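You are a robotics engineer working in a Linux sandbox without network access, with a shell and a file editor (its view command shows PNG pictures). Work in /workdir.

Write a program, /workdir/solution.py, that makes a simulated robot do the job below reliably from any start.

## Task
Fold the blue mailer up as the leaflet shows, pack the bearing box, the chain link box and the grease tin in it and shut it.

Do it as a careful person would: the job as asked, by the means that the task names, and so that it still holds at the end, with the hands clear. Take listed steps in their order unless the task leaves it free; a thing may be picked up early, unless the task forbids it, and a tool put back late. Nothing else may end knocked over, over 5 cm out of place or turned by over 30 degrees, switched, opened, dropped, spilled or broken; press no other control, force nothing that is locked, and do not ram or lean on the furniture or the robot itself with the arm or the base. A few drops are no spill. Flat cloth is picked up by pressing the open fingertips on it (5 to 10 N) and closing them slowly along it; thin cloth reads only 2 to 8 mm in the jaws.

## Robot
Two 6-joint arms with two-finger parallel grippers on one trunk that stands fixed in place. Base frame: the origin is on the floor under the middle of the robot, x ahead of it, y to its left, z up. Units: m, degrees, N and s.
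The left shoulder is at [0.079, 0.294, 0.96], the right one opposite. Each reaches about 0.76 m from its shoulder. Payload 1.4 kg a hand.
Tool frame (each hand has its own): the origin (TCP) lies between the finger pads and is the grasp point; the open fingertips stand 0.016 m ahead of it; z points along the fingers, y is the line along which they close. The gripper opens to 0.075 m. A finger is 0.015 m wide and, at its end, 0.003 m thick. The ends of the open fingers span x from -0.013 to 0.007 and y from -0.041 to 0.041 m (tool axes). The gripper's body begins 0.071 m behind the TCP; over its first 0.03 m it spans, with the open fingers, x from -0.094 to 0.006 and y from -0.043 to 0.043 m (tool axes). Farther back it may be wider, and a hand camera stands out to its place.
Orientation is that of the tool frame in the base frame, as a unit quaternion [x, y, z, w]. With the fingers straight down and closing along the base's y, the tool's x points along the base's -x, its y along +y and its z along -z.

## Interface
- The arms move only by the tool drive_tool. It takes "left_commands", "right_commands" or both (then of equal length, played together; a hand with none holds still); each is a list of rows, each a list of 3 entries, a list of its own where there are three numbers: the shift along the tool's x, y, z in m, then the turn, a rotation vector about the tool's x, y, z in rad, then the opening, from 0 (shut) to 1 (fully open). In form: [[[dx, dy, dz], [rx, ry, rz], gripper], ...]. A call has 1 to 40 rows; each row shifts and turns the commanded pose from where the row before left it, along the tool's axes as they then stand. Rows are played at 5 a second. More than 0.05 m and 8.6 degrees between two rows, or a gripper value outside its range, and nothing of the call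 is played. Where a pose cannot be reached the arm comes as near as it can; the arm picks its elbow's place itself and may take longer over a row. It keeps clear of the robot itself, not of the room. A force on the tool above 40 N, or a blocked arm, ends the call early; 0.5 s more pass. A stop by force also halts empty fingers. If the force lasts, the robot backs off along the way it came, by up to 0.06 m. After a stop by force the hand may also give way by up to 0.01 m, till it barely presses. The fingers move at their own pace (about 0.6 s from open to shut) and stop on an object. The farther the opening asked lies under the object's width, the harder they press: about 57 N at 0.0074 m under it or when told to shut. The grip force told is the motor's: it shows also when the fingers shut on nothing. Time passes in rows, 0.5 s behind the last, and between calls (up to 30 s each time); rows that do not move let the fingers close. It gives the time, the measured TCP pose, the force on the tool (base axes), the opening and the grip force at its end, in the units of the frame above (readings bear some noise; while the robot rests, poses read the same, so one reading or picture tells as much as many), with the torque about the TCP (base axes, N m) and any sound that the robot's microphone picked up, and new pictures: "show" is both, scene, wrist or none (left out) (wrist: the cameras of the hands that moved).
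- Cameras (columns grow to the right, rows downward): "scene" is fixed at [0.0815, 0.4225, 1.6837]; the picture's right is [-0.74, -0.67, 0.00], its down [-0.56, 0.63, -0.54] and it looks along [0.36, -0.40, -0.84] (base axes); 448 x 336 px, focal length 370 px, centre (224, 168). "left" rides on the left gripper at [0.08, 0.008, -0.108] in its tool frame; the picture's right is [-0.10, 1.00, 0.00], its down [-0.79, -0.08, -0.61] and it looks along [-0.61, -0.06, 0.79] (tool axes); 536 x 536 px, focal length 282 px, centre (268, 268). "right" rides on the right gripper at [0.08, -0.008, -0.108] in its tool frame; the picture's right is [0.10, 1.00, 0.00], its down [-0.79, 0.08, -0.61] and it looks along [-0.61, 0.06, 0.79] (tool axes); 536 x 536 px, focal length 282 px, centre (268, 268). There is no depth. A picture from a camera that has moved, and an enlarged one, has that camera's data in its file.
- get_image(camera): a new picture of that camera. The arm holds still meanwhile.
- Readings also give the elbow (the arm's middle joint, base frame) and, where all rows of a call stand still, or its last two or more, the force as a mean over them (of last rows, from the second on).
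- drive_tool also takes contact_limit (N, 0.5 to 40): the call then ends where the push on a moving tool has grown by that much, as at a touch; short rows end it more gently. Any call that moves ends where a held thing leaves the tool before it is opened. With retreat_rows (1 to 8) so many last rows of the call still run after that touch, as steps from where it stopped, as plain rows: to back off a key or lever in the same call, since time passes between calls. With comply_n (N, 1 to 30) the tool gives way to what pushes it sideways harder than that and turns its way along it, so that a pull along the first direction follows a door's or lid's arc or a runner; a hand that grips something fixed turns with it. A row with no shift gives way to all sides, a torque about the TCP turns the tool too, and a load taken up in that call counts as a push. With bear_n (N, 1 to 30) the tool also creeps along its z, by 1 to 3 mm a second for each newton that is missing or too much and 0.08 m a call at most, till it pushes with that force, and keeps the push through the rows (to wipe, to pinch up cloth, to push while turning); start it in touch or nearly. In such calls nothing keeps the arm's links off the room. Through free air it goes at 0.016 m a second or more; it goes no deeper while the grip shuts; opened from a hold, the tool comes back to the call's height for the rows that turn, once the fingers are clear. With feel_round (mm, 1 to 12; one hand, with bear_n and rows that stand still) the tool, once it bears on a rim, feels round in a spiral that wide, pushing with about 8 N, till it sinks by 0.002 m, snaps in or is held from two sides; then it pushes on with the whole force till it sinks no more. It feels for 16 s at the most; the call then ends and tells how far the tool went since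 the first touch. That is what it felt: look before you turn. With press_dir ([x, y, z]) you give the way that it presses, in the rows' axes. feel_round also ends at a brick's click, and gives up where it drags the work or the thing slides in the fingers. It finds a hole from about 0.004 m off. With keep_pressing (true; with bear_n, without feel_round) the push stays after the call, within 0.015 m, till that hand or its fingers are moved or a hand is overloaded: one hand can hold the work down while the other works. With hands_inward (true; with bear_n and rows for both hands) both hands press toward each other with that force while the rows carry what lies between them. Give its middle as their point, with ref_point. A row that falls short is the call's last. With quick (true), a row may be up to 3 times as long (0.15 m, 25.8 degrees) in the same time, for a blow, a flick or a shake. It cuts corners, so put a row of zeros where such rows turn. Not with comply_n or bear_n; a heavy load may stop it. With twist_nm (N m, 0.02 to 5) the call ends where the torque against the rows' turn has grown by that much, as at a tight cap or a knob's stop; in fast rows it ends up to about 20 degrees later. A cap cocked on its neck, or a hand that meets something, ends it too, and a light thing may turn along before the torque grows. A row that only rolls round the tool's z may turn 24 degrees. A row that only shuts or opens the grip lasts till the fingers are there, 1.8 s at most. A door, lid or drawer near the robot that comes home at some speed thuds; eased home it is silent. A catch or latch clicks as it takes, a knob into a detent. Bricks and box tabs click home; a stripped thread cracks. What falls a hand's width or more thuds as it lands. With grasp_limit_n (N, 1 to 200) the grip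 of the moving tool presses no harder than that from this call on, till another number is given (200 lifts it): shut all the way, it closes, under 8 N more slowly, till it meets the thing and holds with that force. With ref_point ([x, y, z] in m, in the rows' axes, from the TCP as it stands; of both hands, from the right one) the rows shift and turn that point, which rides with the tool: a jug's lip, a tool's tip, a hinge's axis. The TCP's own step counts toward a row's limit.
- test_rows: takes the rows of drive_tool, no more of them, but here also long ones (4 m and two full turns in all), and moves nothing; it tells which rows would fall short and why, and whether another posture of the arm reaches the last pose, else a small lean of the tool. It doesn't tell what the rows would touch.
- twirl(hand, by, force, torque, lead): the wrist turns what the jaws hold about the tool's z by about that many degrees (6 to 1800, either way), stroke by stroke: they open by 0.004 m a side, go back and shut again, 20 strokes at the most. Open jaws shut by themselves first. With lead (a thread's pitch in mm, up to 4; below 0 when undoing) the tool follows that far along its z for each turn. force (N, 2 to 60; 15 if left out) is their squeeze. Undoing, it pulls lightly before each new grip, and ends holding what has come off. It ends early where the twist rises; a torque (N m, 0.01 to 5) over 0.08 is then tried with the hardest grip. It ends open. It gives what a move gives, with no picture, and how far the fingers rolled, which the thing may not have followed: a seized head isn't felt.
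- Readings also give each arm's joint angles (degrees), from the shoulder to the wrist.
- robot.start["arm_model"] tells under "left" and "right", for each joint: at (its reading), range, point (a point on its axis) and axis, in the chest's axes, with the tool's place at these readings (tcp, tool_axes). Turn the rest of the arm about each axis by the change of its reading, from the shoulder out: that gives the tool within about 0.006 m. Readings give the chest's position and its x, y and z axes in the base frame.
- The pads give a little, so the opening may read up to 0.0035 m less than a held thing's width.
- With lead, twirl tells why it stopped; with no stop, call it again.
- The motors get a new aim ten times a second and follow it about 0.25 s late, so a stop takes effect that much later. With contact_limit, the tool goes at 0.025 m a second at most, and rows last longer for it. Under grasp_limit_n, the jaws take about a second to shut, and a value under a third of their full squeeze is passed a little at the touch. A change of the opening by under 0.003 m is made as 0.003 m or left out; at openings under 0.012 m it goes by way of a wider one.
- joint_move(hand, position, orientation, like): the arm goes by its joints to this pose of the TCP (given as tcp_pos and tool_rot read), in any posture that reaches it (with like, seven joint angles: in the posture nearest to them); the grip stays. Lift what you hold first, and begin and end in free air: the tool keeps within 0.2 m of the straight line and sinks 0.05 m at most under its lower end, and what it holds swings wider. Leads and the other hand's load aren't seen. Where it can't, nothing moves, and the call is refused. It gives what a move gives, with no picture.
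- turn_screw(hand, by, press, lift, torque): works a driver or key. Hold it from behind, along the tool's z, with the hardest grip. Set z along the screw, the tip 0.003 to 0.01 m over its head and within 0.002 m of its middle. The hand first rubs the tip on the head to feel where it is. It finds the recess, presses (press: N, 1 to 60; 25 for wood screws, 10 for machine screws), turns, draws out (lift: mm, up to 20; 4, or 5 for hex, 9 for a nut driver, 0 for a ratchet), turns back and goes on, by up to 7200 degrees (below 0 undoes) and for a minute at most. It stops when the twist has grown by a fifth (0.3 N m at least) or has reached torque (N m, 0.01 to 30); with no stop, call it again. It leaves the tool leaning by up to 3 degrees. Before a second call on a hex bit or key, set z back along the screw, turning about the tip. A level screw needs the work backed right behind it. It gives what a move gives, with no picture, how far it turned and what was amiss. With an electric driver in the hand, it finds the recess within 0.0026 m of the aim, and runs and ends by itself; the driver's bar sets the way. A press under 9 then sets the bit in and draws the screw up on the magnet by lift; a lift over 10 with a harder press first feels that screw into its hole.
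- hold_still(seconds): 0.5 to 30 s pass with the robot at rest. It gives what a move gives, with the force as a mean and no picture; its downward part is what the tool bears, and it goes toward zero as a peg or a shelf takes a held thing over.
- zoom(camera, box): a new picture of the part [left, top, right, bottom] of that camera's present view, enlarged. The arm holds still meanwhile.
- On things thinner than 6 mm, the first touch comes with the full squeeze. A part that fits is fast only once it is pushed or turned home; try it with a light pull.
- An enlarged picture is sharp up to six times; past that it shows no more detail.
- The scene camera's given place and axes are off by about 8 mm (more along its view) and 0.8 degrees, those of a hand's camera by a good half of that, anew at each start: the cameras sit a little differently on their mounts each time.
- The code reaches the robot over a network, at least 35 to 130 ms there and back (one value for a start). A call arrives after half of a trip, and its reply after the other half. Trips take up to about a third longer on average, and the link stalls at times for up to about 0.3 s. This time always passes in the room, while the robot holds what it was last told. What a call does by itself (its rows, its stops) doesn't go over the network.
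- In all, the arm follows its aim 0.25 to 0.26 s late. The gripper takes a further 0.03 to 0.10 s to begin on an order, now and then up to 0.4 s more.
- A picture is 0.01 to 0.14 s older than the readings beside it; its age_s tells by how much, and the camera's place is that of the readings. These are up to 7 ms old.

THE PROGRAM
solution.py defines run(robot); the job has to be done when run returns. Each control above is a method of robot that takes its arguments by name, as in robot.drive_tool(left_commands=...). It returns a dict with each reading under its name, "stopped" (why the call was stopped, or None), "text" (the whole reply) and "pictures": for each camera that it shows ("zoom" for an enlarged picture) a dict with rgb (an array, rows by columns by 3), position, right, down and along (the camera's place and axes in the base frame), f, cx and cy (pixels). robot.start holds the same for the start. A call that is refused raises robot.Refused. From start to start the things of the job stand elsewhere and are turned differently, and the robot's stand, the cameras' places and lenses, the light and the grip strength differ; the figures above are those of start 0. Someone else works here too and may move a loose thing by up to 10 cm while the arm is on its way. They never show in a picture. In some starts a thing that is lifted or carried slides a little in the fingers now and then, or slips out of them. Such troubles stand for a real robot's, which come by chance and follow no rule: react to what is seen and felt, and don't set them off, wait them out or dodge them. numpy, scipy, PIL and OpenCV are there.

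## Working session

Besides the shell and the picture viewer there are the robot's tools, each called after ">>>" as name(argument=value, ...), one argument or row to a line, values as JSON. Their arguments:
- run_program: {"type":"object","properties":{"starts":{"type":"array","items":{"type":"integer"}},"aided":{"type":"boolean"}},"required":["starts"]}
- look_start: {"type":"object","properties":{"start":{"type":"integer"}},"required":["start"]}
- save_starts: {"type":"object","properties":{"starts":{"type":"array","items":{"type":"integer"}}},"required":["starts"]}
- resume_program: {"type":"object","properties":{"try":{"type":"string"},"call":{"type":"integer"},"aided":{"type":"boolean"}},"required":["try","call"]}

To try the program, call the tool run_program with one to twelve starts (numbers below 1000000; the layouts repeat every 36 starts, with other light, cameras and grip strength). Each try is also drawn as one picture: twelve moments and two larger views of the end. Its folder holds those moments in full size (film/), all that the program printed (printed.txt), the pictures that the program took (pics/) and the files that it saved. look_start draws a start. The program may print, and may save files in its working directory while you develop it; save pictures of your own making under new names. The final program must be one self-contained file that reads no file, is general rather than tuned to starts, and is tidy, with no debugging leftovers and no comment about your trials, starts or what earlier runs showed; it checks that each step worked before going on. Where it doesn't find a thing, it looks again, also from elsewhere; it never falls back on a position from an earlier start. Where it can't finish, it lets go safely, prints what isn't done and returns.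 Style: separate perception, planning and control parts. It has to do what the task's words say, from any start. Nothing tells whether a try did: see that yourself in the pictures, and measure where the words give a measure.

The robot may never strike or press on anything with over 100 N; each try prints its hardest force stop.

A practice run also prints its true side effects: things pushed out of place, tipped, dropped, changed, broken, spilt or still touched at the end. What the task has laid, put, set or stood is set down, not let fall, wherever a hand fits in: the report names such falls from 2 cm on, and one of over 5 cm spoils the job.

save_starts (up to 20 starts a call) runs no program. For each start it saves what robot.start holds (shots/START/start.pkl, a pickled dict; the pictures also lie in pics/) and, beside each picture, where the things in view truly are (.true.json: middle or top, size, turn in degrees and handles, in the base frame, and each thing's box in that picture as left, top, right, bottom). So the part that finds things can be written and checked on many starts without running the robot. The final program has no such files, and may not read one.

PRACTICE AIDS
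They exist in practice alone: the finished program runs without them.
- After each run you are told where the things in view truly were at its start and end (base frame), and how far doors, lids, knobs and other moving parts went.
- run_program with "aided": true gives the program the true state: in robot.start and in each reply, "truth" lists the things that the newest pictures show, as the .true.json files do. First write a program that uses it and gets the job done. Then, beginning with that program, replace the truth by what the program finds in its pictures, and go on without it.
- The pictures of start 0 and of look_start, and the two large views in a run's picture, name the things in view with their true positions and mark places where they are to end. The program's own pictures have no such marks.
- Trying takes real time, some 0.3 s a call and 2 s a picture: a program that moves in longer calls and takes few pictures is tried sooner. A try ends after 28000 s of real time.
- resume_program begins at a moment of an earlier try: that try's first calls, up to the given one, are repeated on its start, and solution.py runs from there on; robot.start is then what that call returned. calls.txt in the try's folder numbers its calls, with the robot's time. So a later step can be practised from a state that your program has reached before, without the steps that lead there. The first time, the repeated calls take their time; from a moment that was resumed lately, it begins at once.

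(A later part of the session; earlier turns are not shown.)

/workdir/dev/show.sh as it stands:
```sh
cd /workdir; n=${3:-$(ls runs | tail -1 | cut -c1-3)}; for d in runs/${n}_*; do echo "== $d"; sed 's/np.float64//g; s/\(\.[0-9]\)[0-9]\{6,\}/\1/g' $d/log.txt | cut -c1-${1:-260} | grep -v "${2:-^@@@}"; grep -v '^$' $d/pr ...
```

```bash
cd /workdir; sh dev/show.sh 200
```

```text
== runs/070_start0
plan left wing_stroke 1 30 8 15 m18
plan right wing_stroke -1 30 0 15 m16
      #432 M=[0.379, 0.131, 0.741] 0.0 t0
  see#435 [0.371 0.129] -0.3 s0.97/252 lid=1 wingL=1 wingR=0 
   approach 0 {'lid': (0.5), 'wing_left': (0.8)} err [4 3 2] F [0 0 1] err [ 0  1 -3] F [ 0 -1  1]
      settle [ 0.3  -0.51  1.3  -0.6  -0.04 -0.11] 4.9
      settle [ 0.1  -0.41  0.    0.6   0.06 -0.01] 3.4
      settle [-0.25 -0.57  0.26  0.08 -0.02  0.08] 3.9
      #440 lid=4 wingL=4 M=[0.355, 0.129, 0.742] 0.0 t0
   work 0 {'lid': (16.0), 'wing_left': (22.0)} err [2 1 0] F [3 0 0] err [ 1  0 -3] F [4 1 0]
      #441 M=[0.349, 0.128, 0.744] 0.0 t7
   work 4 {'lid': (16.0), 'wing_left': (50.0)} err [-1  0 -2] F [3 2 0] err [ 0 -1 -2] F [3 2 0]
   work 8 {'lid': (8.0), 'wing_left': (83.3)} err [ 1 -3  0] F [4 1 0] err [0 4 3] F [-4 -2  0]
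      #443 M=[0.341, 0.128, 0.744] -1.0 t12
   work 12 {'lid': (24.0), 'wing_left': (100.0)} err [ 4 -2  2] F [2 0 0] err [4 5 2] F [4 1 0]
      #444 M=[0.107, 0.19, 0.141] 143.0 t92
   work 16 {'lid': (54.0), 'wing_left': (97.0)} err [ 2 -5  2] F [ 0 -1  1] err [3 5 4] F [-1  0  1]
   leave 0 None err [ 3 -2 -1] F [ 0 -1 -2] err [ 0  2 -1] F [-1  1 -2]
  see#447 [0.371 0.129] -0.3 s0.00/367 lid=82 wingL=88 wingR=88 ['lid', 'wing_left', 'wing_right', 'floor']
  see#449 [0.371 0.129] -0.3 s0.00/492 lid=82 wingL=88 wingR=88 ['lid', 'wing_left', 'wing_right', 'floor']
  see#451 [0.371 0.129] -0.3 s0.00/657 lid=86 wingL=88 wingR=88 ['lid', 'wing_left', 'wing_right', 'floor']
CHECKPOINT l1 451 t 1138.0
plan right tuck_stroke 0.047 0.015 20 -1 m32
plan left steady_stroke 1 0.0 0 26 -1 16 m19
  see#453 [0.371 0.129] -0.3 s0.00/149 ['floor']
      settle [ 0.06 -0.15  0.72 -0.07  0.19 -0.11] 4.3
    press err [-10  15 -31] F [1 0 2] gap 0.0
  see#458 [0.371 0.129] -0.3 s0.00/111 ['floor']
    work err [ 8 -3 -3] F [-2 -3  0] gap 0.9
    on err [-2 -1 -7] F [-1 -4 -1] gap 0.9
  see#465 [0.371 0.129] -0.3 s0.00/255 lid=52 tuck=58 ['lid', 'tuck', 'floor']
  see#467 [0.371 0.129] -0.3 s0.00/391 lid=85 tuck=24 ['lid', 'tuck', 'floor']
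  see#469 [0.371 0.129] -0.3 s0.00/562 lid=85 tuck=24 ['lid', 'tuck', 'floor']
CHECKPOINT l2 469 t 1201.3
plan right tuck_stroke 0.032 0.015 20 -1 m16
  see#471 [0.371 0.129] -0.3 s0.00/100 ['floor']
    work err [13 -4  0] F [-2 -5  0] gap 0.9
    on err [12 -6  0] F [ 1  4 -1] gap 0.9
  see#477 [0.371 0.129] -0.3 s0.00/276 lid=96 tuck=103 ['lid', 'tuck', 'floor']
  see#479 [0.371 0.129] -0.3 s0.00/389 lid=96 tuck=103 ['lid', 'tuck', 'floor']
  see#481 [0.371 0.129] -0.3 s0.00/513 lid=144 tuck=119 ['lid', 'tuck', 'floor']
CHECKPOINT l3 481 t 1255.6
plan right shut_stroke 0.0 20 8 -1 m28
  see#483 [0.371 0.129] -0.3 s0.00/78 ['floor']
    work err [-26 -39 -59] F [0 0 0] gap 0.9
  see#488 [0.371 0.129] -0.3 s0.00/264 lid=92 ['lid', 'floor']
  see#490 [0.371 0.129] -0.3 s0.00/475 lid=92 ['lid', 'floor']
  see#492 [0.371 0.129] -0.3 s0.00/616 lid=92 ['lid', 'floor']
CHECKPOINT l4 492 t 1289.9
```

```bash
cd /workdir; ls dev; wc -l dev/*.py | tail -60; ls | tail -30
```

```text
a_base.py
b_model.py
b_spares.py
c_arm.py
d_see.py
d_spares.py
e1.py
e10.py
e11.py
e12.py
e13.py
e14.py
e15.py
e16.py
e17.py
e18.py
e19.py
e2.py
e20.py
e21.py
e22.py
e23.py
e24.py
e25.py
e26.py
e27.py
e28.py
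e29.py
e3.py
e30.py
e31.py
e32.py
e33.py
e34.py
e35.py
e4.py
e5.py
e6.py
e7.py
e8.py
e9.py
e_plan.py
e_strokes.py
e_tpack.py
e_ulid.py
f_ctl.py
fit0.py
g_job.py
g_kpack.py
g_llid.py
kin.py
lib.sh
lib0.py
lib1.py
mk.sh
model.py
mont.py
show.sh
x_dev.py
y_cal.py
y_prim.py
   116 dev/a_base.py
   190 dev/b_model.py
    26 dev/b_spares.py
   145 dev/c_arm.py
   381 dev/d_see.py
    81 dev/d_spares.py
    20 dev/e1.py
     8 dev/e10.py
    25 dev/e11.py
     8 dev/e12.py
    20 dev/e13.py
    21 dev/e14.py
    25 dev/e15.py
     6 dev/e16.py
     7 dev/e17.py
     7 dev/e18.py
     4 dev/e19.py
    16 dev/e2.py
    14 dev/e20.py
     6 dev/e21.py
    11 dev/e22.py
     9 dev/e23.py
    19 dev/e24.py
    14 dev/e25.py
     9 dev/e26.py
    19 dev/e27.py
     7 dev/e28.py
    16 dev/e29.py
    21 dev/e3.py
    15 dev/e30.py
     8 dev/e31.py
    12 dev/e32.py
    11 dev/e33.py
    11 dev/e34.py
    11 dev/e35.py
    14 dev/e4.py
     8 dev/e5.py
    43 dev/e6.py
    22 dev/e7.py
    15 dev/e8.py
    12 dev/e9.py
   226 dev/e_plan.py
   496 dev/e_strokes.py
    45 dev/e_tpack.py
   116 dev/e_ulid.py
   185 dev/f_ctl.py
    46 dev/fit0.py
   311 dev/g_job.py
    87 dev/g_kpack.py
    46 dev/g_llid.py
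    27 dev/kin.py
    37 dev/lib0.py
    77 dev/lib1.py
    21 dev/model.py
    11 dev/mont.py
    86 dev/x_dev.py
    53 dev/y_cal.py
    31 dev/y_prim.py
  3334 total
__pycache__
dev
pics
runs
shots
solution.py
start0
tmp
```

```bash
cd /workdir; cat dev/a_base.py dev/b_model.py
```

```text
"""Fold the blue roll-end mailer, pack the three spares into it and shut it."""
import re
from copy import copy
from functools import partial
from itertools import product

import cv2
import numpy as np
from scipy.ndimage import map_coordinates
from scipy.optimize import minimize
from scipy.spatial import ConvexHull, cKDTree
from scipy.spatial.transform import Rotation

HANDS = ("left", "right")
MM = 1e-3
EX, EY, EZ = np.eye(3)
FULL_GAP = 0.075
BENCH = 0.74


def other(hand):
    return HANDS[1 - HANDS.index(hand)]


def side_of(hand):
    return 1 - 2 * HANDS.index(hand)


class JobFailed(Exception):
    """A step could not be done."""


# =============================================================================
# Geometry
# =============================================================================

def unit(v):
    v = np.asarray(v, float)
    return v / np.linalg.norm(v)


def skew(v):
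    return np.array([[0, -v[2], v[1]], [v[2], 0, -v[0]], [-v[1], v[0], 0.0]])


def exp_rot(v):
    angle = np.linalg.norm(v)
    if angle < 1e-12:
        return np.eye(3)
    k = skew(np.asarray(v) / angle)
    return np.eye(3) + np.sin(angle) * k + (1 - np.cos(angle)) * k @ k


def log_rot(m):
    v = np.array([m[2, 1] - m[1, 2], m[0, 2] - m[2, 0], m[1, 0] - m[0, 1]]) / 2
    sine, cosine = np.linalg.norm(v), (np.trace(m) - 1) / 2
    if cosine < -0.9:
        return Rotation.from_matrix(m).as_rotvec()
    return v if sine < 1e-12 else v * np.arctan2(sine, cosine) / sine


def turn(axis, degrees):
    return exp_rot(unit(axis) * np.radians(degrees))


def tool_axes(z, x):
    """Tool orientation with the fingers along z and the camera side toward x."""
    z = unit(z)
    x = unit(np.asarray(x, float) - z * np.dot(x, z))
    return np.column_stack([x, np.cross(z, x), z])


def wrap(degrees, period=360.0):
    return (degrees + period / 2) % period - period / 2


def heading(v):
    return np.degrees(np.arctan2(v[1], v[0]))


class Pose:
    """A rigid transform: position p and orientation R."""

    def __init__(self, p=(0, 0, 0), R=None):
        self.p = np.array(p, float)
        self.R = np.eye(3) if R is None else np.array(R, float)

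    def __matmul__(self, other):
        if isinstance(other, Pose):
            return Pose(self.p + self.R @ other.p, self.R @ other.R)
        return np.asarray(other, float) @ self.R.T + self.p

    def inverse(self):
        return Pose(-self.R.T @ self.p, self.R.T)

    def shifted(self, d):
        return Pose(self.p + d, self.R)

    def toward(self, other, share):
        return Pose(self.p + share * (other.p - self.p),
                    self.R @ exp_rot(share * log_rot(self.R.T @ other.R)))

    def gap(self, other):
        """Distance in m and angle in degrees to another pose."""
        return (np.linalg.norm(other.p - self.p),
                np.degrees(np.linalg.norm(log_rot(self.R.T @ other.R))))


def about(point, axis, degrees):
    R = turn(axis, degrees)
    return Pose(point - R @ np.asarray(point, float), R)


DOWN = tool_axes(-EZ, -EX)


# =============================================================================
# The mailer: its own frame has the origin on the middle of the floor's upper
# face, x toward the lid, y to the left and z up.
# =============================================================================

CARD = 0.003
HALF_DEPTH, HALF_WIDTH, WALL = 0.0564, 0.0933, 0.0628


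def in_outline(outline, point):
    return cv2.pointPolygonTest((outline[:, :2] / MM).astype("f4"),
                                (float(point[0] / MM), float(point[1] / MM)), False) >= 0


def outline_samples(outline, spacing):
    """Points along an outline and the outward normals there."""
    for a, b in zip(outline, np.roll(outline, -1, 0)):
        length = np.linalg.norm(b - a)
        if length < 0.006:
            continue
        along = (b - a) / length
        normal = np.cross(along, EZ)
        if in_outline(outline, (a + b) / 2 + normal * 0.5 * MM):
            normal = -normal
        for s in np.linspace(0.002, length - 0.002, max(2, int(length / spacing))):
            yield a + along * s, normal


class Panel:
    """A flat piece of the blank, hinged to its parent; a positive angle folds it up."""

    def __init__(self, parent, hinge, axis, outline):
        self.parent = parent
        self.hinge = np.r_[np.array(hinge) * MM, -CARD / 2]
        self.axis = np.r_[axis, 0.0]
        self.outline = np.c_[np.array(outline, float) * MM, np.zeros(len(outline))]
        hull = ConvexHull(self.outline[:, :2])
        self.side_middles = np.c_[hull.points[hull.simplices].mean(1), np.zeros(len(hull.simplices))]
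        hull = hull.equations
        self.normals = np.vstack([EZ, -EZ, np.c_[hull[:, :2], np.zeros(len(hull))]])
        self.offsets = np.r_[0, CARD, -hull[:, 2]]
        low, high = self.outline.min(0), self.outline.max(0)
        grid = np.mgrid[low[0]:high[0]:0.006, low[1]:high[1]:0.006].reshape(2, -1).T
        self.cloud = np.array([np.r_[p, 0] for p in grid if self.covers(p)]
                              + [p for p, _ in outline_samples(self.outline, 0.005)]) - EZ * CARD / 2

    def covers(self, point):
        return in_outline(self.outline, point)


def _mirrored(points):
    return [(x, -y) for x, y in points]


def _both_sides(half):
    return half + _mirrored(half)[::-1]


def _blank():
    panels = {
        "floor": Panel(None, (0, 0), (1, 0), _both_sides([(-56.4, 93.3), (56.4, 93.3)])),
        "front": Panel("floor", (-56.4, 0), (0, 1), _both_sides(
            [(-108.6, 3), (-111, 8.5), (-119, 11.4), (-119, 90), (-56.4, 90)])),
        "back": Panel("floor", (56.4, 0), (0, -1), _both_sides([(56.4, 90), (119.3, 90)])),
        "lid": Panel("back", (119.3, 0), (0, -1), _both_sides([(119.3, 82.3), (228.6, 82.3)])),
        "tuck": Panel("lid", (228.6, 0), (0, -1), _both_sides(
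            [(228.6, 77.3), (265, 77.3), (273, 75.6), (280, 71), (284.4, 64), (286, 56)])),
    }
    ear = [(59.5, 89.9), (59.5, 138.3), (64, 142.4), (101, 142.4), (115.2, 117), (117, 89.9)]
    sides = [
        ("ear_back", "back", (88, 89.9), ear),
        ("ear_front", "front", (-88, 89.9), [(-x, y) for x, y in ear]),
        ("outer", "floor", (0, 93.3), [(-56.4, 93.3), (-57.8, 98), (-57.8, 156.3),
                                       (57.8, 156.3), (57.8, 98), (56.4, 93.3)]),
        ("top", "outer", (0, 156.3), [(-53.7, 156.3), (-53.7, 163), (53.7, 163), (53.7, 156.3)]),
        ("inner", "top", (0, 163), [(-53.7, 163), (-50.5, 223.8), (50.5, 223.8), (53.7, 163)]),
        ("wing", "lid", (174, 81.6), [(122, 81.6), (123, 89), (127, 99.3), (136, 112.7),
                                      (149.7, 124.5), (168.5, 135.9), (203.4, 135.9), (222, 81.6)]),
    ]
    for side in (1, -1):
        for name, parent, (x, y), outline in sides:
            panels[sided(name, side)] = Panel(
                parent if parent in panels else sided(parent, side), (x, side * y), (side, 0),
                outline if side > 0 else _mirrored(outline))
    return panels


def sided(name, side):
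    return name + ("_left" if side > 0 else "_right")


PANELS = _blank()
SLOTS = [np.array([(sx * x, sy * y, 0) for x, y in ((18, 84.6), (41.6, 84.6), (41.6, 89), (18, 89))]) * MM
         for sx in (1, -1) for sy in (1, -1)]


def crease_of(name):
    """The narrow top of a side wall bends as much as the inner wall does, so they share one angle."""
    return name.replace("top", "inner")


CREASES = [name for name in PANELS if name != "floor" and crease_of(name) == name]


def lineage(name):
    """The creases between the panel and the floor."""
    return [] if name == "floor" else [crease_of(name)] + lineage(PANELS[name].parent)


def carried_by(crease):
    """The panels that move when this crease bends."""
    return [name for name in PANELS if crease in lineage(name)]


def _joined(name, point, normal):
    """Whether the panel goes on into another one at this point of its outline."""
    return any(panel.covers(point + normal * 0.0015) for other, panel in PANELS.items()
               if panel.parent == name or other == PANELS[name].parent)


def _edges(name):
    """Points on the panel's cut edges and on the outside of its creases, and the edges' directions there."""
    samples = [(p - EZ * depth, np.cross(n, EZ)) for p, n in outline_samples(PANELS[name].outline, 0.005)
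               for depth in ((CARD,) if _joined(name, p, n) else (0, CARD))
               if not (abs(p[1]) > 0.22 and 0.016 < abs(p[0]) < 0.044)
               and not (name == "front" and abs(p[1]) < 0.013 and p[0] < -0.1)]
    return np.array([p for p, _ in samples]), np.array([along for _, along in samples])


EDGES = {name: _edges(name) for name in PANELS}
BLUE_FACES = {name: np.array([True, True] + [_joined(name, *side) for side in zip(panel.side_middles, panel.normals[2:])])
              for name, panel in PANELS.items()}


class Mailer:
    """Where the mailer stands, and how far each crease is bent, in degrees."""

    def __init__(self, pose, angles=None):
        self.pose, self.angles = pose, {name: (angles or {}).get(name, 0.0) for name in CREASES}
        self.panels = {"floor": pose}
        for name, panel in list(PANELS.items())[1:]:
            self.panels[name] = self.panels[panel.parent] @ about(panel.hinge, panel.axis, self.angles[crease_of(name)])

    def bent(self, angles):
        return Mailer(self.pose, self.angles | angles)

    def placed(self, pose):
        return Mailer(pose, self.angles)

    def is_rolled(self, side):
        return bool(self.angles[sided("inner", side)] > 80)

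    def opening(self):
        """How many degrees the lid stands above its shut position."""
        return 180 - self.angles["back"] - self.angles["lid"]

    def crease(self, name):
        """A point on the panel's hinge and the hinge's axis, in the base frame."""
        return self.panels[name] @ PANELS[name].hinge, self.panels[name].R @ PANELS[name].axis

    def cloud(self, without=()):
        return np.vstack([self.panels[name] @ panel.cloud for name, panel in PANELS.items() if name not in without])

    def cast(self, origin, rays):
        """How far along each ray the card lies, and whether it shows a blue face there."""
        depth, blue = np.full(len(rays), np.inf), np.zeros(len(rays), bool)
        for name, panel in PANELS.items():
            pose = self.panels[name]
            closing = rays @ pose.R @ panel.normals.T + 1e-12
            crossing = (panel.offsets - panel.normals @ (pose.inverse() @ origin)) / closing
            entry = np.where(closing < 0, crossing, -np.inf)
            near = entry.max(1)
            hit = (near > 0) & (near < np.minimum(depth, np.where(closing > 0, crossing, np.inf).min(1)))
            depth[hit], blue[hit] = near[hit], BLUE_FACES[name][entry[hit].argmax(1)]
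        return depth, blue


def _flat_rim():
    rim = [(p, -n) for slot in SLOTS for p, n in outline_samples(slot, 0.005)]
    for panel in PANELS.values():
        for p, n in outline_samples(panel.outline, 0.005):
            at_tab = abs(p[1]) > 0.22 and 0.016 < abs(p[0]) < 0.044
            if not at_tab and not any(q.covers(p + n * 0.004) for q in PANELS.values()):
                rim.append((p, n))
    return np.array([p for p, _ in rim]), np.array([n for _, n in rim])


FLAT_RIM = _flat_rim()
```

```bash
cd /workdir; cat dev/e_plan.py dev/e_ulid.py dev/g_llid.py
```

```text
# =============================================================================
# Planning: free space
# =============================================================================

class Step:
    """A true tool pose to pass, with the gap of the fingers (m), the force to exert (N)
    and the bends that the mailer should then have."""

    def __init__(self, pose, gap=None, force=(0, 0, 0), speed=None, bends=None):
        self.pose, self.gap, self.force = pose, gap, np.array(force, float)
        self.speed, self.bends, self.fits = speed, bends, True

    def moved(self, motion):
        return Step(motion @ self.pose, self.gap, motion.R @ self.force, self.speed, self.bends)


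def _hand_spheres():
    """Spheres that fill the shut hand (x, y, z, radius), and how each moves with the gap."""
    spheres = []
    for height, thick, width in ((2, 3, 12), (8, 4, 18), (15, 5, 24), (24, 6.5, 32),
                                 (35, 10, 42), (49, 14, 56), (66, 21, 84)):
        for x in np.linspace(6 - thick / 2, 6 - width + thick / 2, int(np.ceil(width / max(thick, 7)))):
            spheres += [(x, side * thick / 2, 16 - height, thick / 2, side / 2) for side in (1, -1)]
    spheres += [(x, y, -88, 19, 0) for x in (-77, -44, -11) for y in (-28, 0, 28)]
    spheres += [(-44, 0, -122, 34, 0), (-44, 0, -160, 34, 0),
                (88, 0, -116, 20, 0), (55, 0, -128, 10, 0), (20, 0, -138, 12, 0)]
    spheres = np.array(spheres, float)
    return spheres[:, :4] * MM, spheres[:, 4]


HAND_SPHERES, HAND_SLIDE = _hand_spheres()
FINGER_END = np.count_nonzero(HAND_SPHERES[:, 2] > -0.012)


def arm_spheres(model, q, gap):
    """Spheres round the hand and the arm, from the fingertips to the elbow."""
    hand = model.tool(q) @ (HAND_SPHERES[:, :3] + np.outer(HAND_SLIDE * gap, EY))
    _, shoulder, elbow, wrist, knuckle, _ = model.chain.forward(q)[1]
    links = [np.r_[knuckle, 0.052], np.r_[(knuckle + wrist) / 2, 0.05], np.r_[(shoulder + elbow) / 2, 0.045]]
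    links += [np.r_[wrist + (elbow - wrist) * k, 0.054] for k in (0, 0.25, 0.5, 0.75, 1)]
    return np.vstack([np.c_[hand, HAND_SPHERES[:, 3]], links])


class Room:
    """The bench, the walls, the robot's own shelf, and on the right the tray, the leaflet behind it
    and the rack beside it. Where the tray's spares lie tells how far off those two must be."""

    def __init__(self, spares=None, handled=None):
        self.clutter, self.leaflet, self.rack, self.things = 0.025, 0.49, -0.58, None
        if spares:
            places = np.array([pose.p for pose in spares.values()])
            self.clutter, self.leaflet = 0.004, max(0.49, places[:, 0].max() + 0.055)
            self.rack = min(-0.41, places[:, 1].min() - 0.14)
            self.things = cKDTree(np.vstack([pose @ spare.cloud for spare, pose in spares.items() if spare is not handled]
                                            + [np.zeros((1, 3))]))

    def clearance(self, spheres):
        x, y, z, radius = spheres.T

        def outside(*excess):
            return np.linalg.norm(np.maximum(excess, 0), axis=0)

        shelf = outside(x - 0.16, z - 0.92)
        shelf[-6] = np.inf
        tray = outside(y, z - BENCH - self.clutter)
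        if self.things:
            tray = np.minimum(tray, self.things.query(spheres[:, :3])[0] - 0.004)
        leaflet = outside(y - 0.07, 0.85 * (self.leaflet - x) + 0.52 * (z - BENCH), z - 1.02)
        rack = outside(y - self.rack, 0.36 - x)
        return np.min([z - BENCH, 0.72 - x, 0.64 - y, y + 0.58, shelf, tray, leaflet, rack], 0) - radius


ROOM = Room()


def sphere_distances(ours, theirs):
    if len(theirs) == 0:
        return np.full(len(ours), np.inf)
    between = np.linalg.norm(ours[:, None, :3] - theirs[:, :3], axis=2)
    return (between - theirs[:, 3]).min(1) - ours[:, 3]


class Space:
    """What an arm has to keep clear of: the room, card, and the other arm's spheres."""

    ARM_MARGIN = 0.018

    def __init__(self, cloud, other=np.zeros((0, 4)), room=ROOM):
        self.tree, self.other, self.room = cKDTree(cloud), other, room

    def clearance(self, spheres, touching=False):
        """The least distance to anything; when touching, the fingers' ends may meet card and bench."""
        card = self.tree.query(spheres[:, :3], distance_upper_bound=0.1)[0] - CARD / 2 - spheres[:, 3]
        room = self.room.clearance(spheres)
        if touching:
            card[:FINGER_END] = np.inf
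            room[:FINGER_END] = 3 * room[:FINGER_END] + 0.012
        return min(card.min(), room.min(), self.arm_clearance(spheres))

    def arm_clearance(self, spheres):
        return sphere_distances(spheres, self.other).min() - self.ARM_MARGIN


def find_posture(model, pose, near=None):
    """Joint angles for a true tool pose, or None."""
    bearing = np.radians(heading(pose.p - model.chain.points[0])) * np.sign(model.chain.axes[0, 2])
    seeds = [np.r_[bearing, np.radians([35, 90, 55, 90, roll])] for roll in (-60, 60)]
    for seed in seeds if near is None else [near]:
        q, miss = model.solve(pose, seed)
        if miss < 5e-4:
            return q
    return None


def joint_margin(model, q):
    """Degrees to the nearest joint limit."""
    return np.degrees(min((q - model.chain.limits[:, 0]).min(), (model.chain.limits[:, 1] - q).min()))


def find_route(model, start, goal, gap, space, load=np.zeros((0, 3)), margin=0.015):
    """Postures that lead from start to goal through free space; load: points of a held thing, in the tool's frame."""
    def room_at(q):
        held = np.c_[model.tool(q) @ load, np.full(len(load), 0.006)]
        return space.clearance(np.vstack([held, arm_spheres(model, q, gap)]))

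    leeway = [(q, min(margin, room_at(q) - 0.002)) for q in (start, goal)]

    def free(a, b):
        for k in np.linspace(0, 1, int(np.degrees(np.abs(b - a).max()) / 2) + 2)[1:]:
            q = a + (b - a) * k
            needed = min(least + 0.06 * np.abs(q - end).max() for end, least in leeway)
            if room_at(q) < min(margin, needed):
                return False
        return True

    def ways_out(q):
        pose, out = model.tool(q), [q]
        for shift in (-0.05 * pose.R[:, 2], 0.06 * EZ, -0.1 * pose.R[:, 2], 0.12 * EZ):
            backed = find_posture(model, pose.shifted(shift), q)
            if backed is not None and free(q, backed):
                out.append(backed)
        return out

    if free(start, goal):
        return [goal]
    exits, entries = ways_out(start), ways_out(goal)
    pairs = [(a, b) for a in exits for b in entries]
    for a, b in sorted(pairs, key=lambda ab: np.abs(ab[0] - start).sum() + np.abs(ab[1] - goal).sum()):
        if free(a, b):
            return [a, b, goal]
    chance = np.random.default_rng(0)
    low, high = model.chain.limits.T
    for attempt in range(300):
        a, b = pairs[chance.integers(len(pairs))]
        via = a + (b - a) * chance.uniform(0, 1, 6) + chance.normal(0, 0.1 + attempt / 500, 6)
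        via = np.clip(via - [0, chance.uniform(0, 0.6), 0, 0, 0, 0], low + 0.1, high - 0.1)
        if room_at(via) > margin and free(a, via) and free(via, b):
            return [a, via, b, goal]
    raise JobFailed("there is no free way for the arm")


class Stroke:
    """Steps for one hand, in named parts, checked for reach and room; it may touch the handled panels."""

    def __init__(self, handled=(), **parts):
        self.handled, self.parts, self.grips = handled, parts, {}
        self.postures, self.spheres, self.merit = [], [], -np.inf

    def steps(self):
        return [step for part in self.parts.values() for step in part]

    def rate(self, model, space_at, to_beat=-np.inf):
        """The merit is the least of all margins, in mm of room or degrees of joint range."""
        q, gap, bends, merit = None, 0.0, {}, np.inf
        for step in self.steps():
            q = find_posture(model, step.pose, q) if step.fits else None
            if q is None:
                return
            gap, bends = gap if step.gap is None else step.gap, step.bends or bends
            spheres = arm_spheres(model, q, gap)
            space = space_at(bends, self.handled)
            room = space.clearance(spheres, touching=True)
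            self.postures.append(q)
            self.spheres.append(spheres)
            if step.force.any():
                self.spheres.append(arm_spheres(model, q + model.chain.lead(q, step.force), gap))
                room = min(room, space.arm_clearance(self.spheres[-1]))
            merit = min(merit, room / MM + 6, joint_margin(model, q), (np.degrees(q[2]) - 22) / 1.5)
            if merit <= to_beat:
                return
        self.merit = merit

    def swept(self):
        """Spheres round all the room that the arm takes on its way."""
        spheres = np.vstack(self.spheres)
        return spheres[np.unique(np.round(spheres / 0.004), axis=0, return_index=True)[1]]


def spaces(mailer, others=np.zeros((0, 4)), room=ROOM):
    """Gives the Space for any bends of this mailer."""
    known = {}

    def space_at(bends, handled):
        key = tuple(bends.items()), handled
        if key not in known:
            known[key] = Space(mailer.bent(bends).cloud(handled), others, room)
        return known[key]
    return space_at


def choose_stroke(model, mailer, designs, space_at, enough=12.0):
    """Of these ways to do a thing, the first with enough margin, or else the one with the most.

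    A design makes a stroke for a mailer; the stroke returned keeps its design. None if none works."""
    best = None
    for design in designs:
        stroke = design(mailer)
        stroke.design = design
        stroke.rate(model, space_at, best.merit if best else 0.0)
        if stroke.merit > (best.merit if best else 0.0):
            best = stroke
            if best.merit >= enough:
                break
    return best




def spring_force(name, angle, rest, radius):
    """What it takes to hold a flap at this angle, pushing so far from its crease."""
    length = np.ptp(PANELS[name].outline @ PANELS[name].axis)
    return 0.013 * length * max(angle - max(rest, rest_angle(angle)), 0) / radius


def through(points, pace):
    """Pairs of angles along straight lines through these points."""
    return [np.array(a) + k * np.subtract(b, a) for a, b in zip(points, points[1:])
            for k in np.linspace(0, 1, 2 + int(np.abs(np.subtract(b, a)).max() / pace))[1:]]


def wing_stroke(side, lean, ahead, roll, mailer):
    """One hand's half of folding both wings in, and drawing the lid down by them till they are inside the walls."""
    wing, upright = sided("wing", side), 180 - mailer.angles["back"]
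    R = mailer.pose.R @ turn(EX, -side * lean) @ turn(EY, -ahead) @ turn(EZ, side * roll) @ DOWN
    corner = TIP + [0.0055, -side * 0.003, 0]
    opening, now = mailer.opening(), mailer.angles[wing]

    def step(opening, angle, behind=0.0, **more):
        bends = {"lid": upright - opening, wing: angle}
        panel = mailer.bent(bends).panels[wing]
        force = spring_force(wing, angle, now, 0.044) * (behind == 0) * panel.R[:, 2]
        return Step(at(R, panel @ [0.1933, side * 0.1256, -CARD - behind], corner), force=force, bends=bends, **more)

    start, end = step(opening, now, 0.012), step(39, 88, 0.01)
    folding = [(opening, now), (min(opening, 76), max(now, 22)), (76, max(now, 50)), (84, 75), (84, 100), (60, 100), (38, 97)]
    return Stroke(
        handled=(wing,),
        approach=[Step(start.pose @ Pose(-0.05 * EZ), gap=0.0), start],
        work=[step(*angles, speed=0.025) for angles in [folding[0]] + through(folding, 9)],
        leave=[step(38, 88), end, Step(end.pose @ Pose(-0.04 * EZ))])


def wing_designs(side):
    return [partial(wing_stroke, side, lean, ahead, roll)
            for lean in (30, 36) for ahead in (0, 8, 16) for roll in (0, -15, 15)]


def tuck_stroke(radius, path, along, lean, flip, mailer):
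    """A fingertip on the back of the tuck flap bends it and, by friction, steers the lid.

    path: the lid's opening and the flap's angle, from the first push to where the flap is let go."""
    upright, now = 180 - mailer.angles["back"], mailer.angles["tuck"]

    def step(opening, angle, behind=0.0, **more):
        bends = {"lid": upright - opening, "tuck": angle}
        panel = mailer.bent(bends).panels["tuck"]
        R, corner = pusher(mailer.pose.R[:, 0], lean, np.interp(angle - opening, (-40, 10, 60), (4, 20, 34)), flip)
        force = spring_force("tuck", angle, rest, radius) * (behind == 0) * panel.R[:, 2]
        return Step(at(R, panel @ [0.2286 + radius, along, -CARD - behind], corner), force=force, bends=bends, **more)

    rest, top = now, int(np.argmax([angle for _, angle in path]))
    start = step(mailer.opening(), now, 0.012)
    bending = [(mailer.opening(), now)] + [point for point in path[:top + 1] if point[1] > now]
    work = [step(*angles, speed=0.02) for angles in bending[:1] + through(bending, 8)]
    rest = rest_angle(path[top][1])
    end = step(*path[-1], 0.008)
    end.pose = end.pose.shifted(0.004 * EZ)
    return Stroke(
        handled=("tuck",),
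        approach=[Step(start.pose @ Pose(-0.04 * EZ), gap=0.0), start],
        work=work, on=[step(*angles, speed=0.02) for angles in through(path[top:], 5)],
        leave=[end, Step(end.pose @ Pose(-0.04 * EZ))])


TUCK_BEND = 0.047, [(22, 14), (16, 35), (18, 58), (28, 78), (42, 92), (45, 112), (45, 56)]
TUCK_IN = 0.032, [(41, 80), (43, 100), (42, 118), (22, 117), (24, 103)]


def tuck_designs(move, side):
    """side: that of the other hand, which holds the mailer."""
    return [partial(tuck_stroke, *move, side * along, lean, flip)
            for along in (0.015, 0, -0.015) for lean in (20, 28, 12) for flip in (-1, 1)]


def steady_stroke(side, along, lean, tilt, flip, force, mailer, push=None):
    """The shut fingertips press on the top of a side wall, outside the lid's way."""
    wall = Swing(mailer, sided("outer", side), side * along)
    R, corner = pusher(-wall.out, lean, tilt, flip)
    top = at(R, wall.point(90, 0.0635, 0.0025), corner * [1, 0, 1])
    return Stroke(
        handled=side_panels(side),
        approach=[Step(top @ Pose(-0.04 * EZ), gap=0.0), Step(top.shifted(0.008 * EZ))],
        press=[Step(top, speed=0.015)] + [Step(top, force=-force * k * EZ) for k in (0.25, 0.5, 0.75, 1)],
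        brace=[Step(top, force=bracing(push, -force))])


def steady_designs(side, force, **more):
    return [partial(steady_stroke, side, along, lean, tilt, flip, force, **more)
            for along in (0.0, 0.015, -0.015) for tilt in (26, 32) for lean in (0, 12, 24) for flip in (-1, 1)]


def shut_stroke(along, lean, tilt, flip, mailer):
    """The shut fingertips press the lid home by its front edge."""
    lid, shut = Swing(mailer, "lid", along), 180 - mailer.angles["back"]
    R, _ = pusher(mailer.pose.R[:, 0], lean, tilt, flip)

    def step(angle, behind=0.0, force=0.0):
        point = lid.point(angle, 0.096, -CARD / 2 - behind)
        return Step(at(R, point, leading_corner(R)), force=force * lid.radial(angle + 90), bends={"lid": angle}, speed=0.025)

    start = step(min(mailer.angles["lid"], shut), 0.012)
    return Stroke(
        handled=("lid", "tuck"),
        approach=[Step(start.pose.shifted(0.03 * EZ), gap=0.0), start],
        work=[step(angle, force=2) for angle in np.linspace(start.bends["lid"], shut, 5)]
        + [step(shut, force=force) for force in (5, 8, 11, 14, 14, 14, 14)],
        leave=[step(shut, force=7), step(shut), step(shut, 0.01), step(shut, 0.05)])


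def shut_designs():
    return [partial(shut_stroke, along, lean, tilt, flip)
            for along in (0.0, 0.02) for tilt in (8, 18) for lean in (20, 30, 10) for flip in (-1, 1)]

    # ---- the lid ----

    def fold_wings(self):
        watch = {"lid": 4, "tuck": 3, "wing_left": 4, "wing_right": 4}
        strokes = {hand: self.plan(hand, wing_designs(side_of(hand))) for hand in HANDS}
        for hand, stroke in strokes.items():
            self.let_go(hand)
            self.go(hand, stroke.postures[0], 0.0, rest=4)
        self.observe(watch, insist=False)
        strokes = {hand: stroke.design(self.mailer) for hand, stroke in strokes.items()}
        for part in ("approach", "work", "leave"):
            steps = {hand: stroke.parts[part] for hand, stroke in strokes.items()}
            for k in range(0,len(steps['left']),self.chunk):
                self.body.move_both({h:s[k:k+self.chunk] for h,s in steps.items()}, rest=2 if part == "work" else 4)
                log('  ',part,k,steps['left'][k:k+self.chunk][-1].bends,err(self.body,'left'),err(self.body,'right'))
            if part == "approach":
                for hand in HANDS:
                    self.body.settle(hand)
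        for stroke in strokes.values():
            self.mailer = self.mailer.bent(stroke.parts["leave"][0].bends)
        self.observe(watch | {"lid": 12}, mover="right")

    def steady(self, hand, work):
        """Holds the packed mailer by the top of a side wall, out of the way of the other hand's stroke."""
        states = {tuple(step.bends.items()) for step in work.steps() if step.bends}
        card = np.vstack([self.mailer.bent(dict(bends)).cloud(side_panels(side_of(hand))) for bends in states | {()}])
        space = Space(card, work.swept())
        arm = self.arms[hand]
        if arm.hold and space.clearance(arm.spheres(), touching=True) > 0.002:
            return
        push = max((step.force for step in work.steps()), key=lambda force: np.linalg.norm(force[:2]))
        stroke = choose_stroke(arm.model, self.mailer, steady_designs(side_of(hand), 16, push=push), lambda *_: space)
        if stroke is None:
            raise JobFailed(f"the {hand} hand has no room to hold the mailer down")
        logplan(hand, stroke)
        self.play(hand, self.prepare(hand, stroke, []), "approach", "press")
        arm.hold = "press"

    def push_tuck(self, move):
        stroke = self.plan("right", tuck_designs(move, 1))
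        self.steady("left", stroke)
        self.perform("right", stroke, {"lid": 10, "tuck": 12})

    def press_lid(self):
        self.perform("right", self.plan("right", shut_designs(), self.arms["left"].spheres()), {"lid": 5})
```

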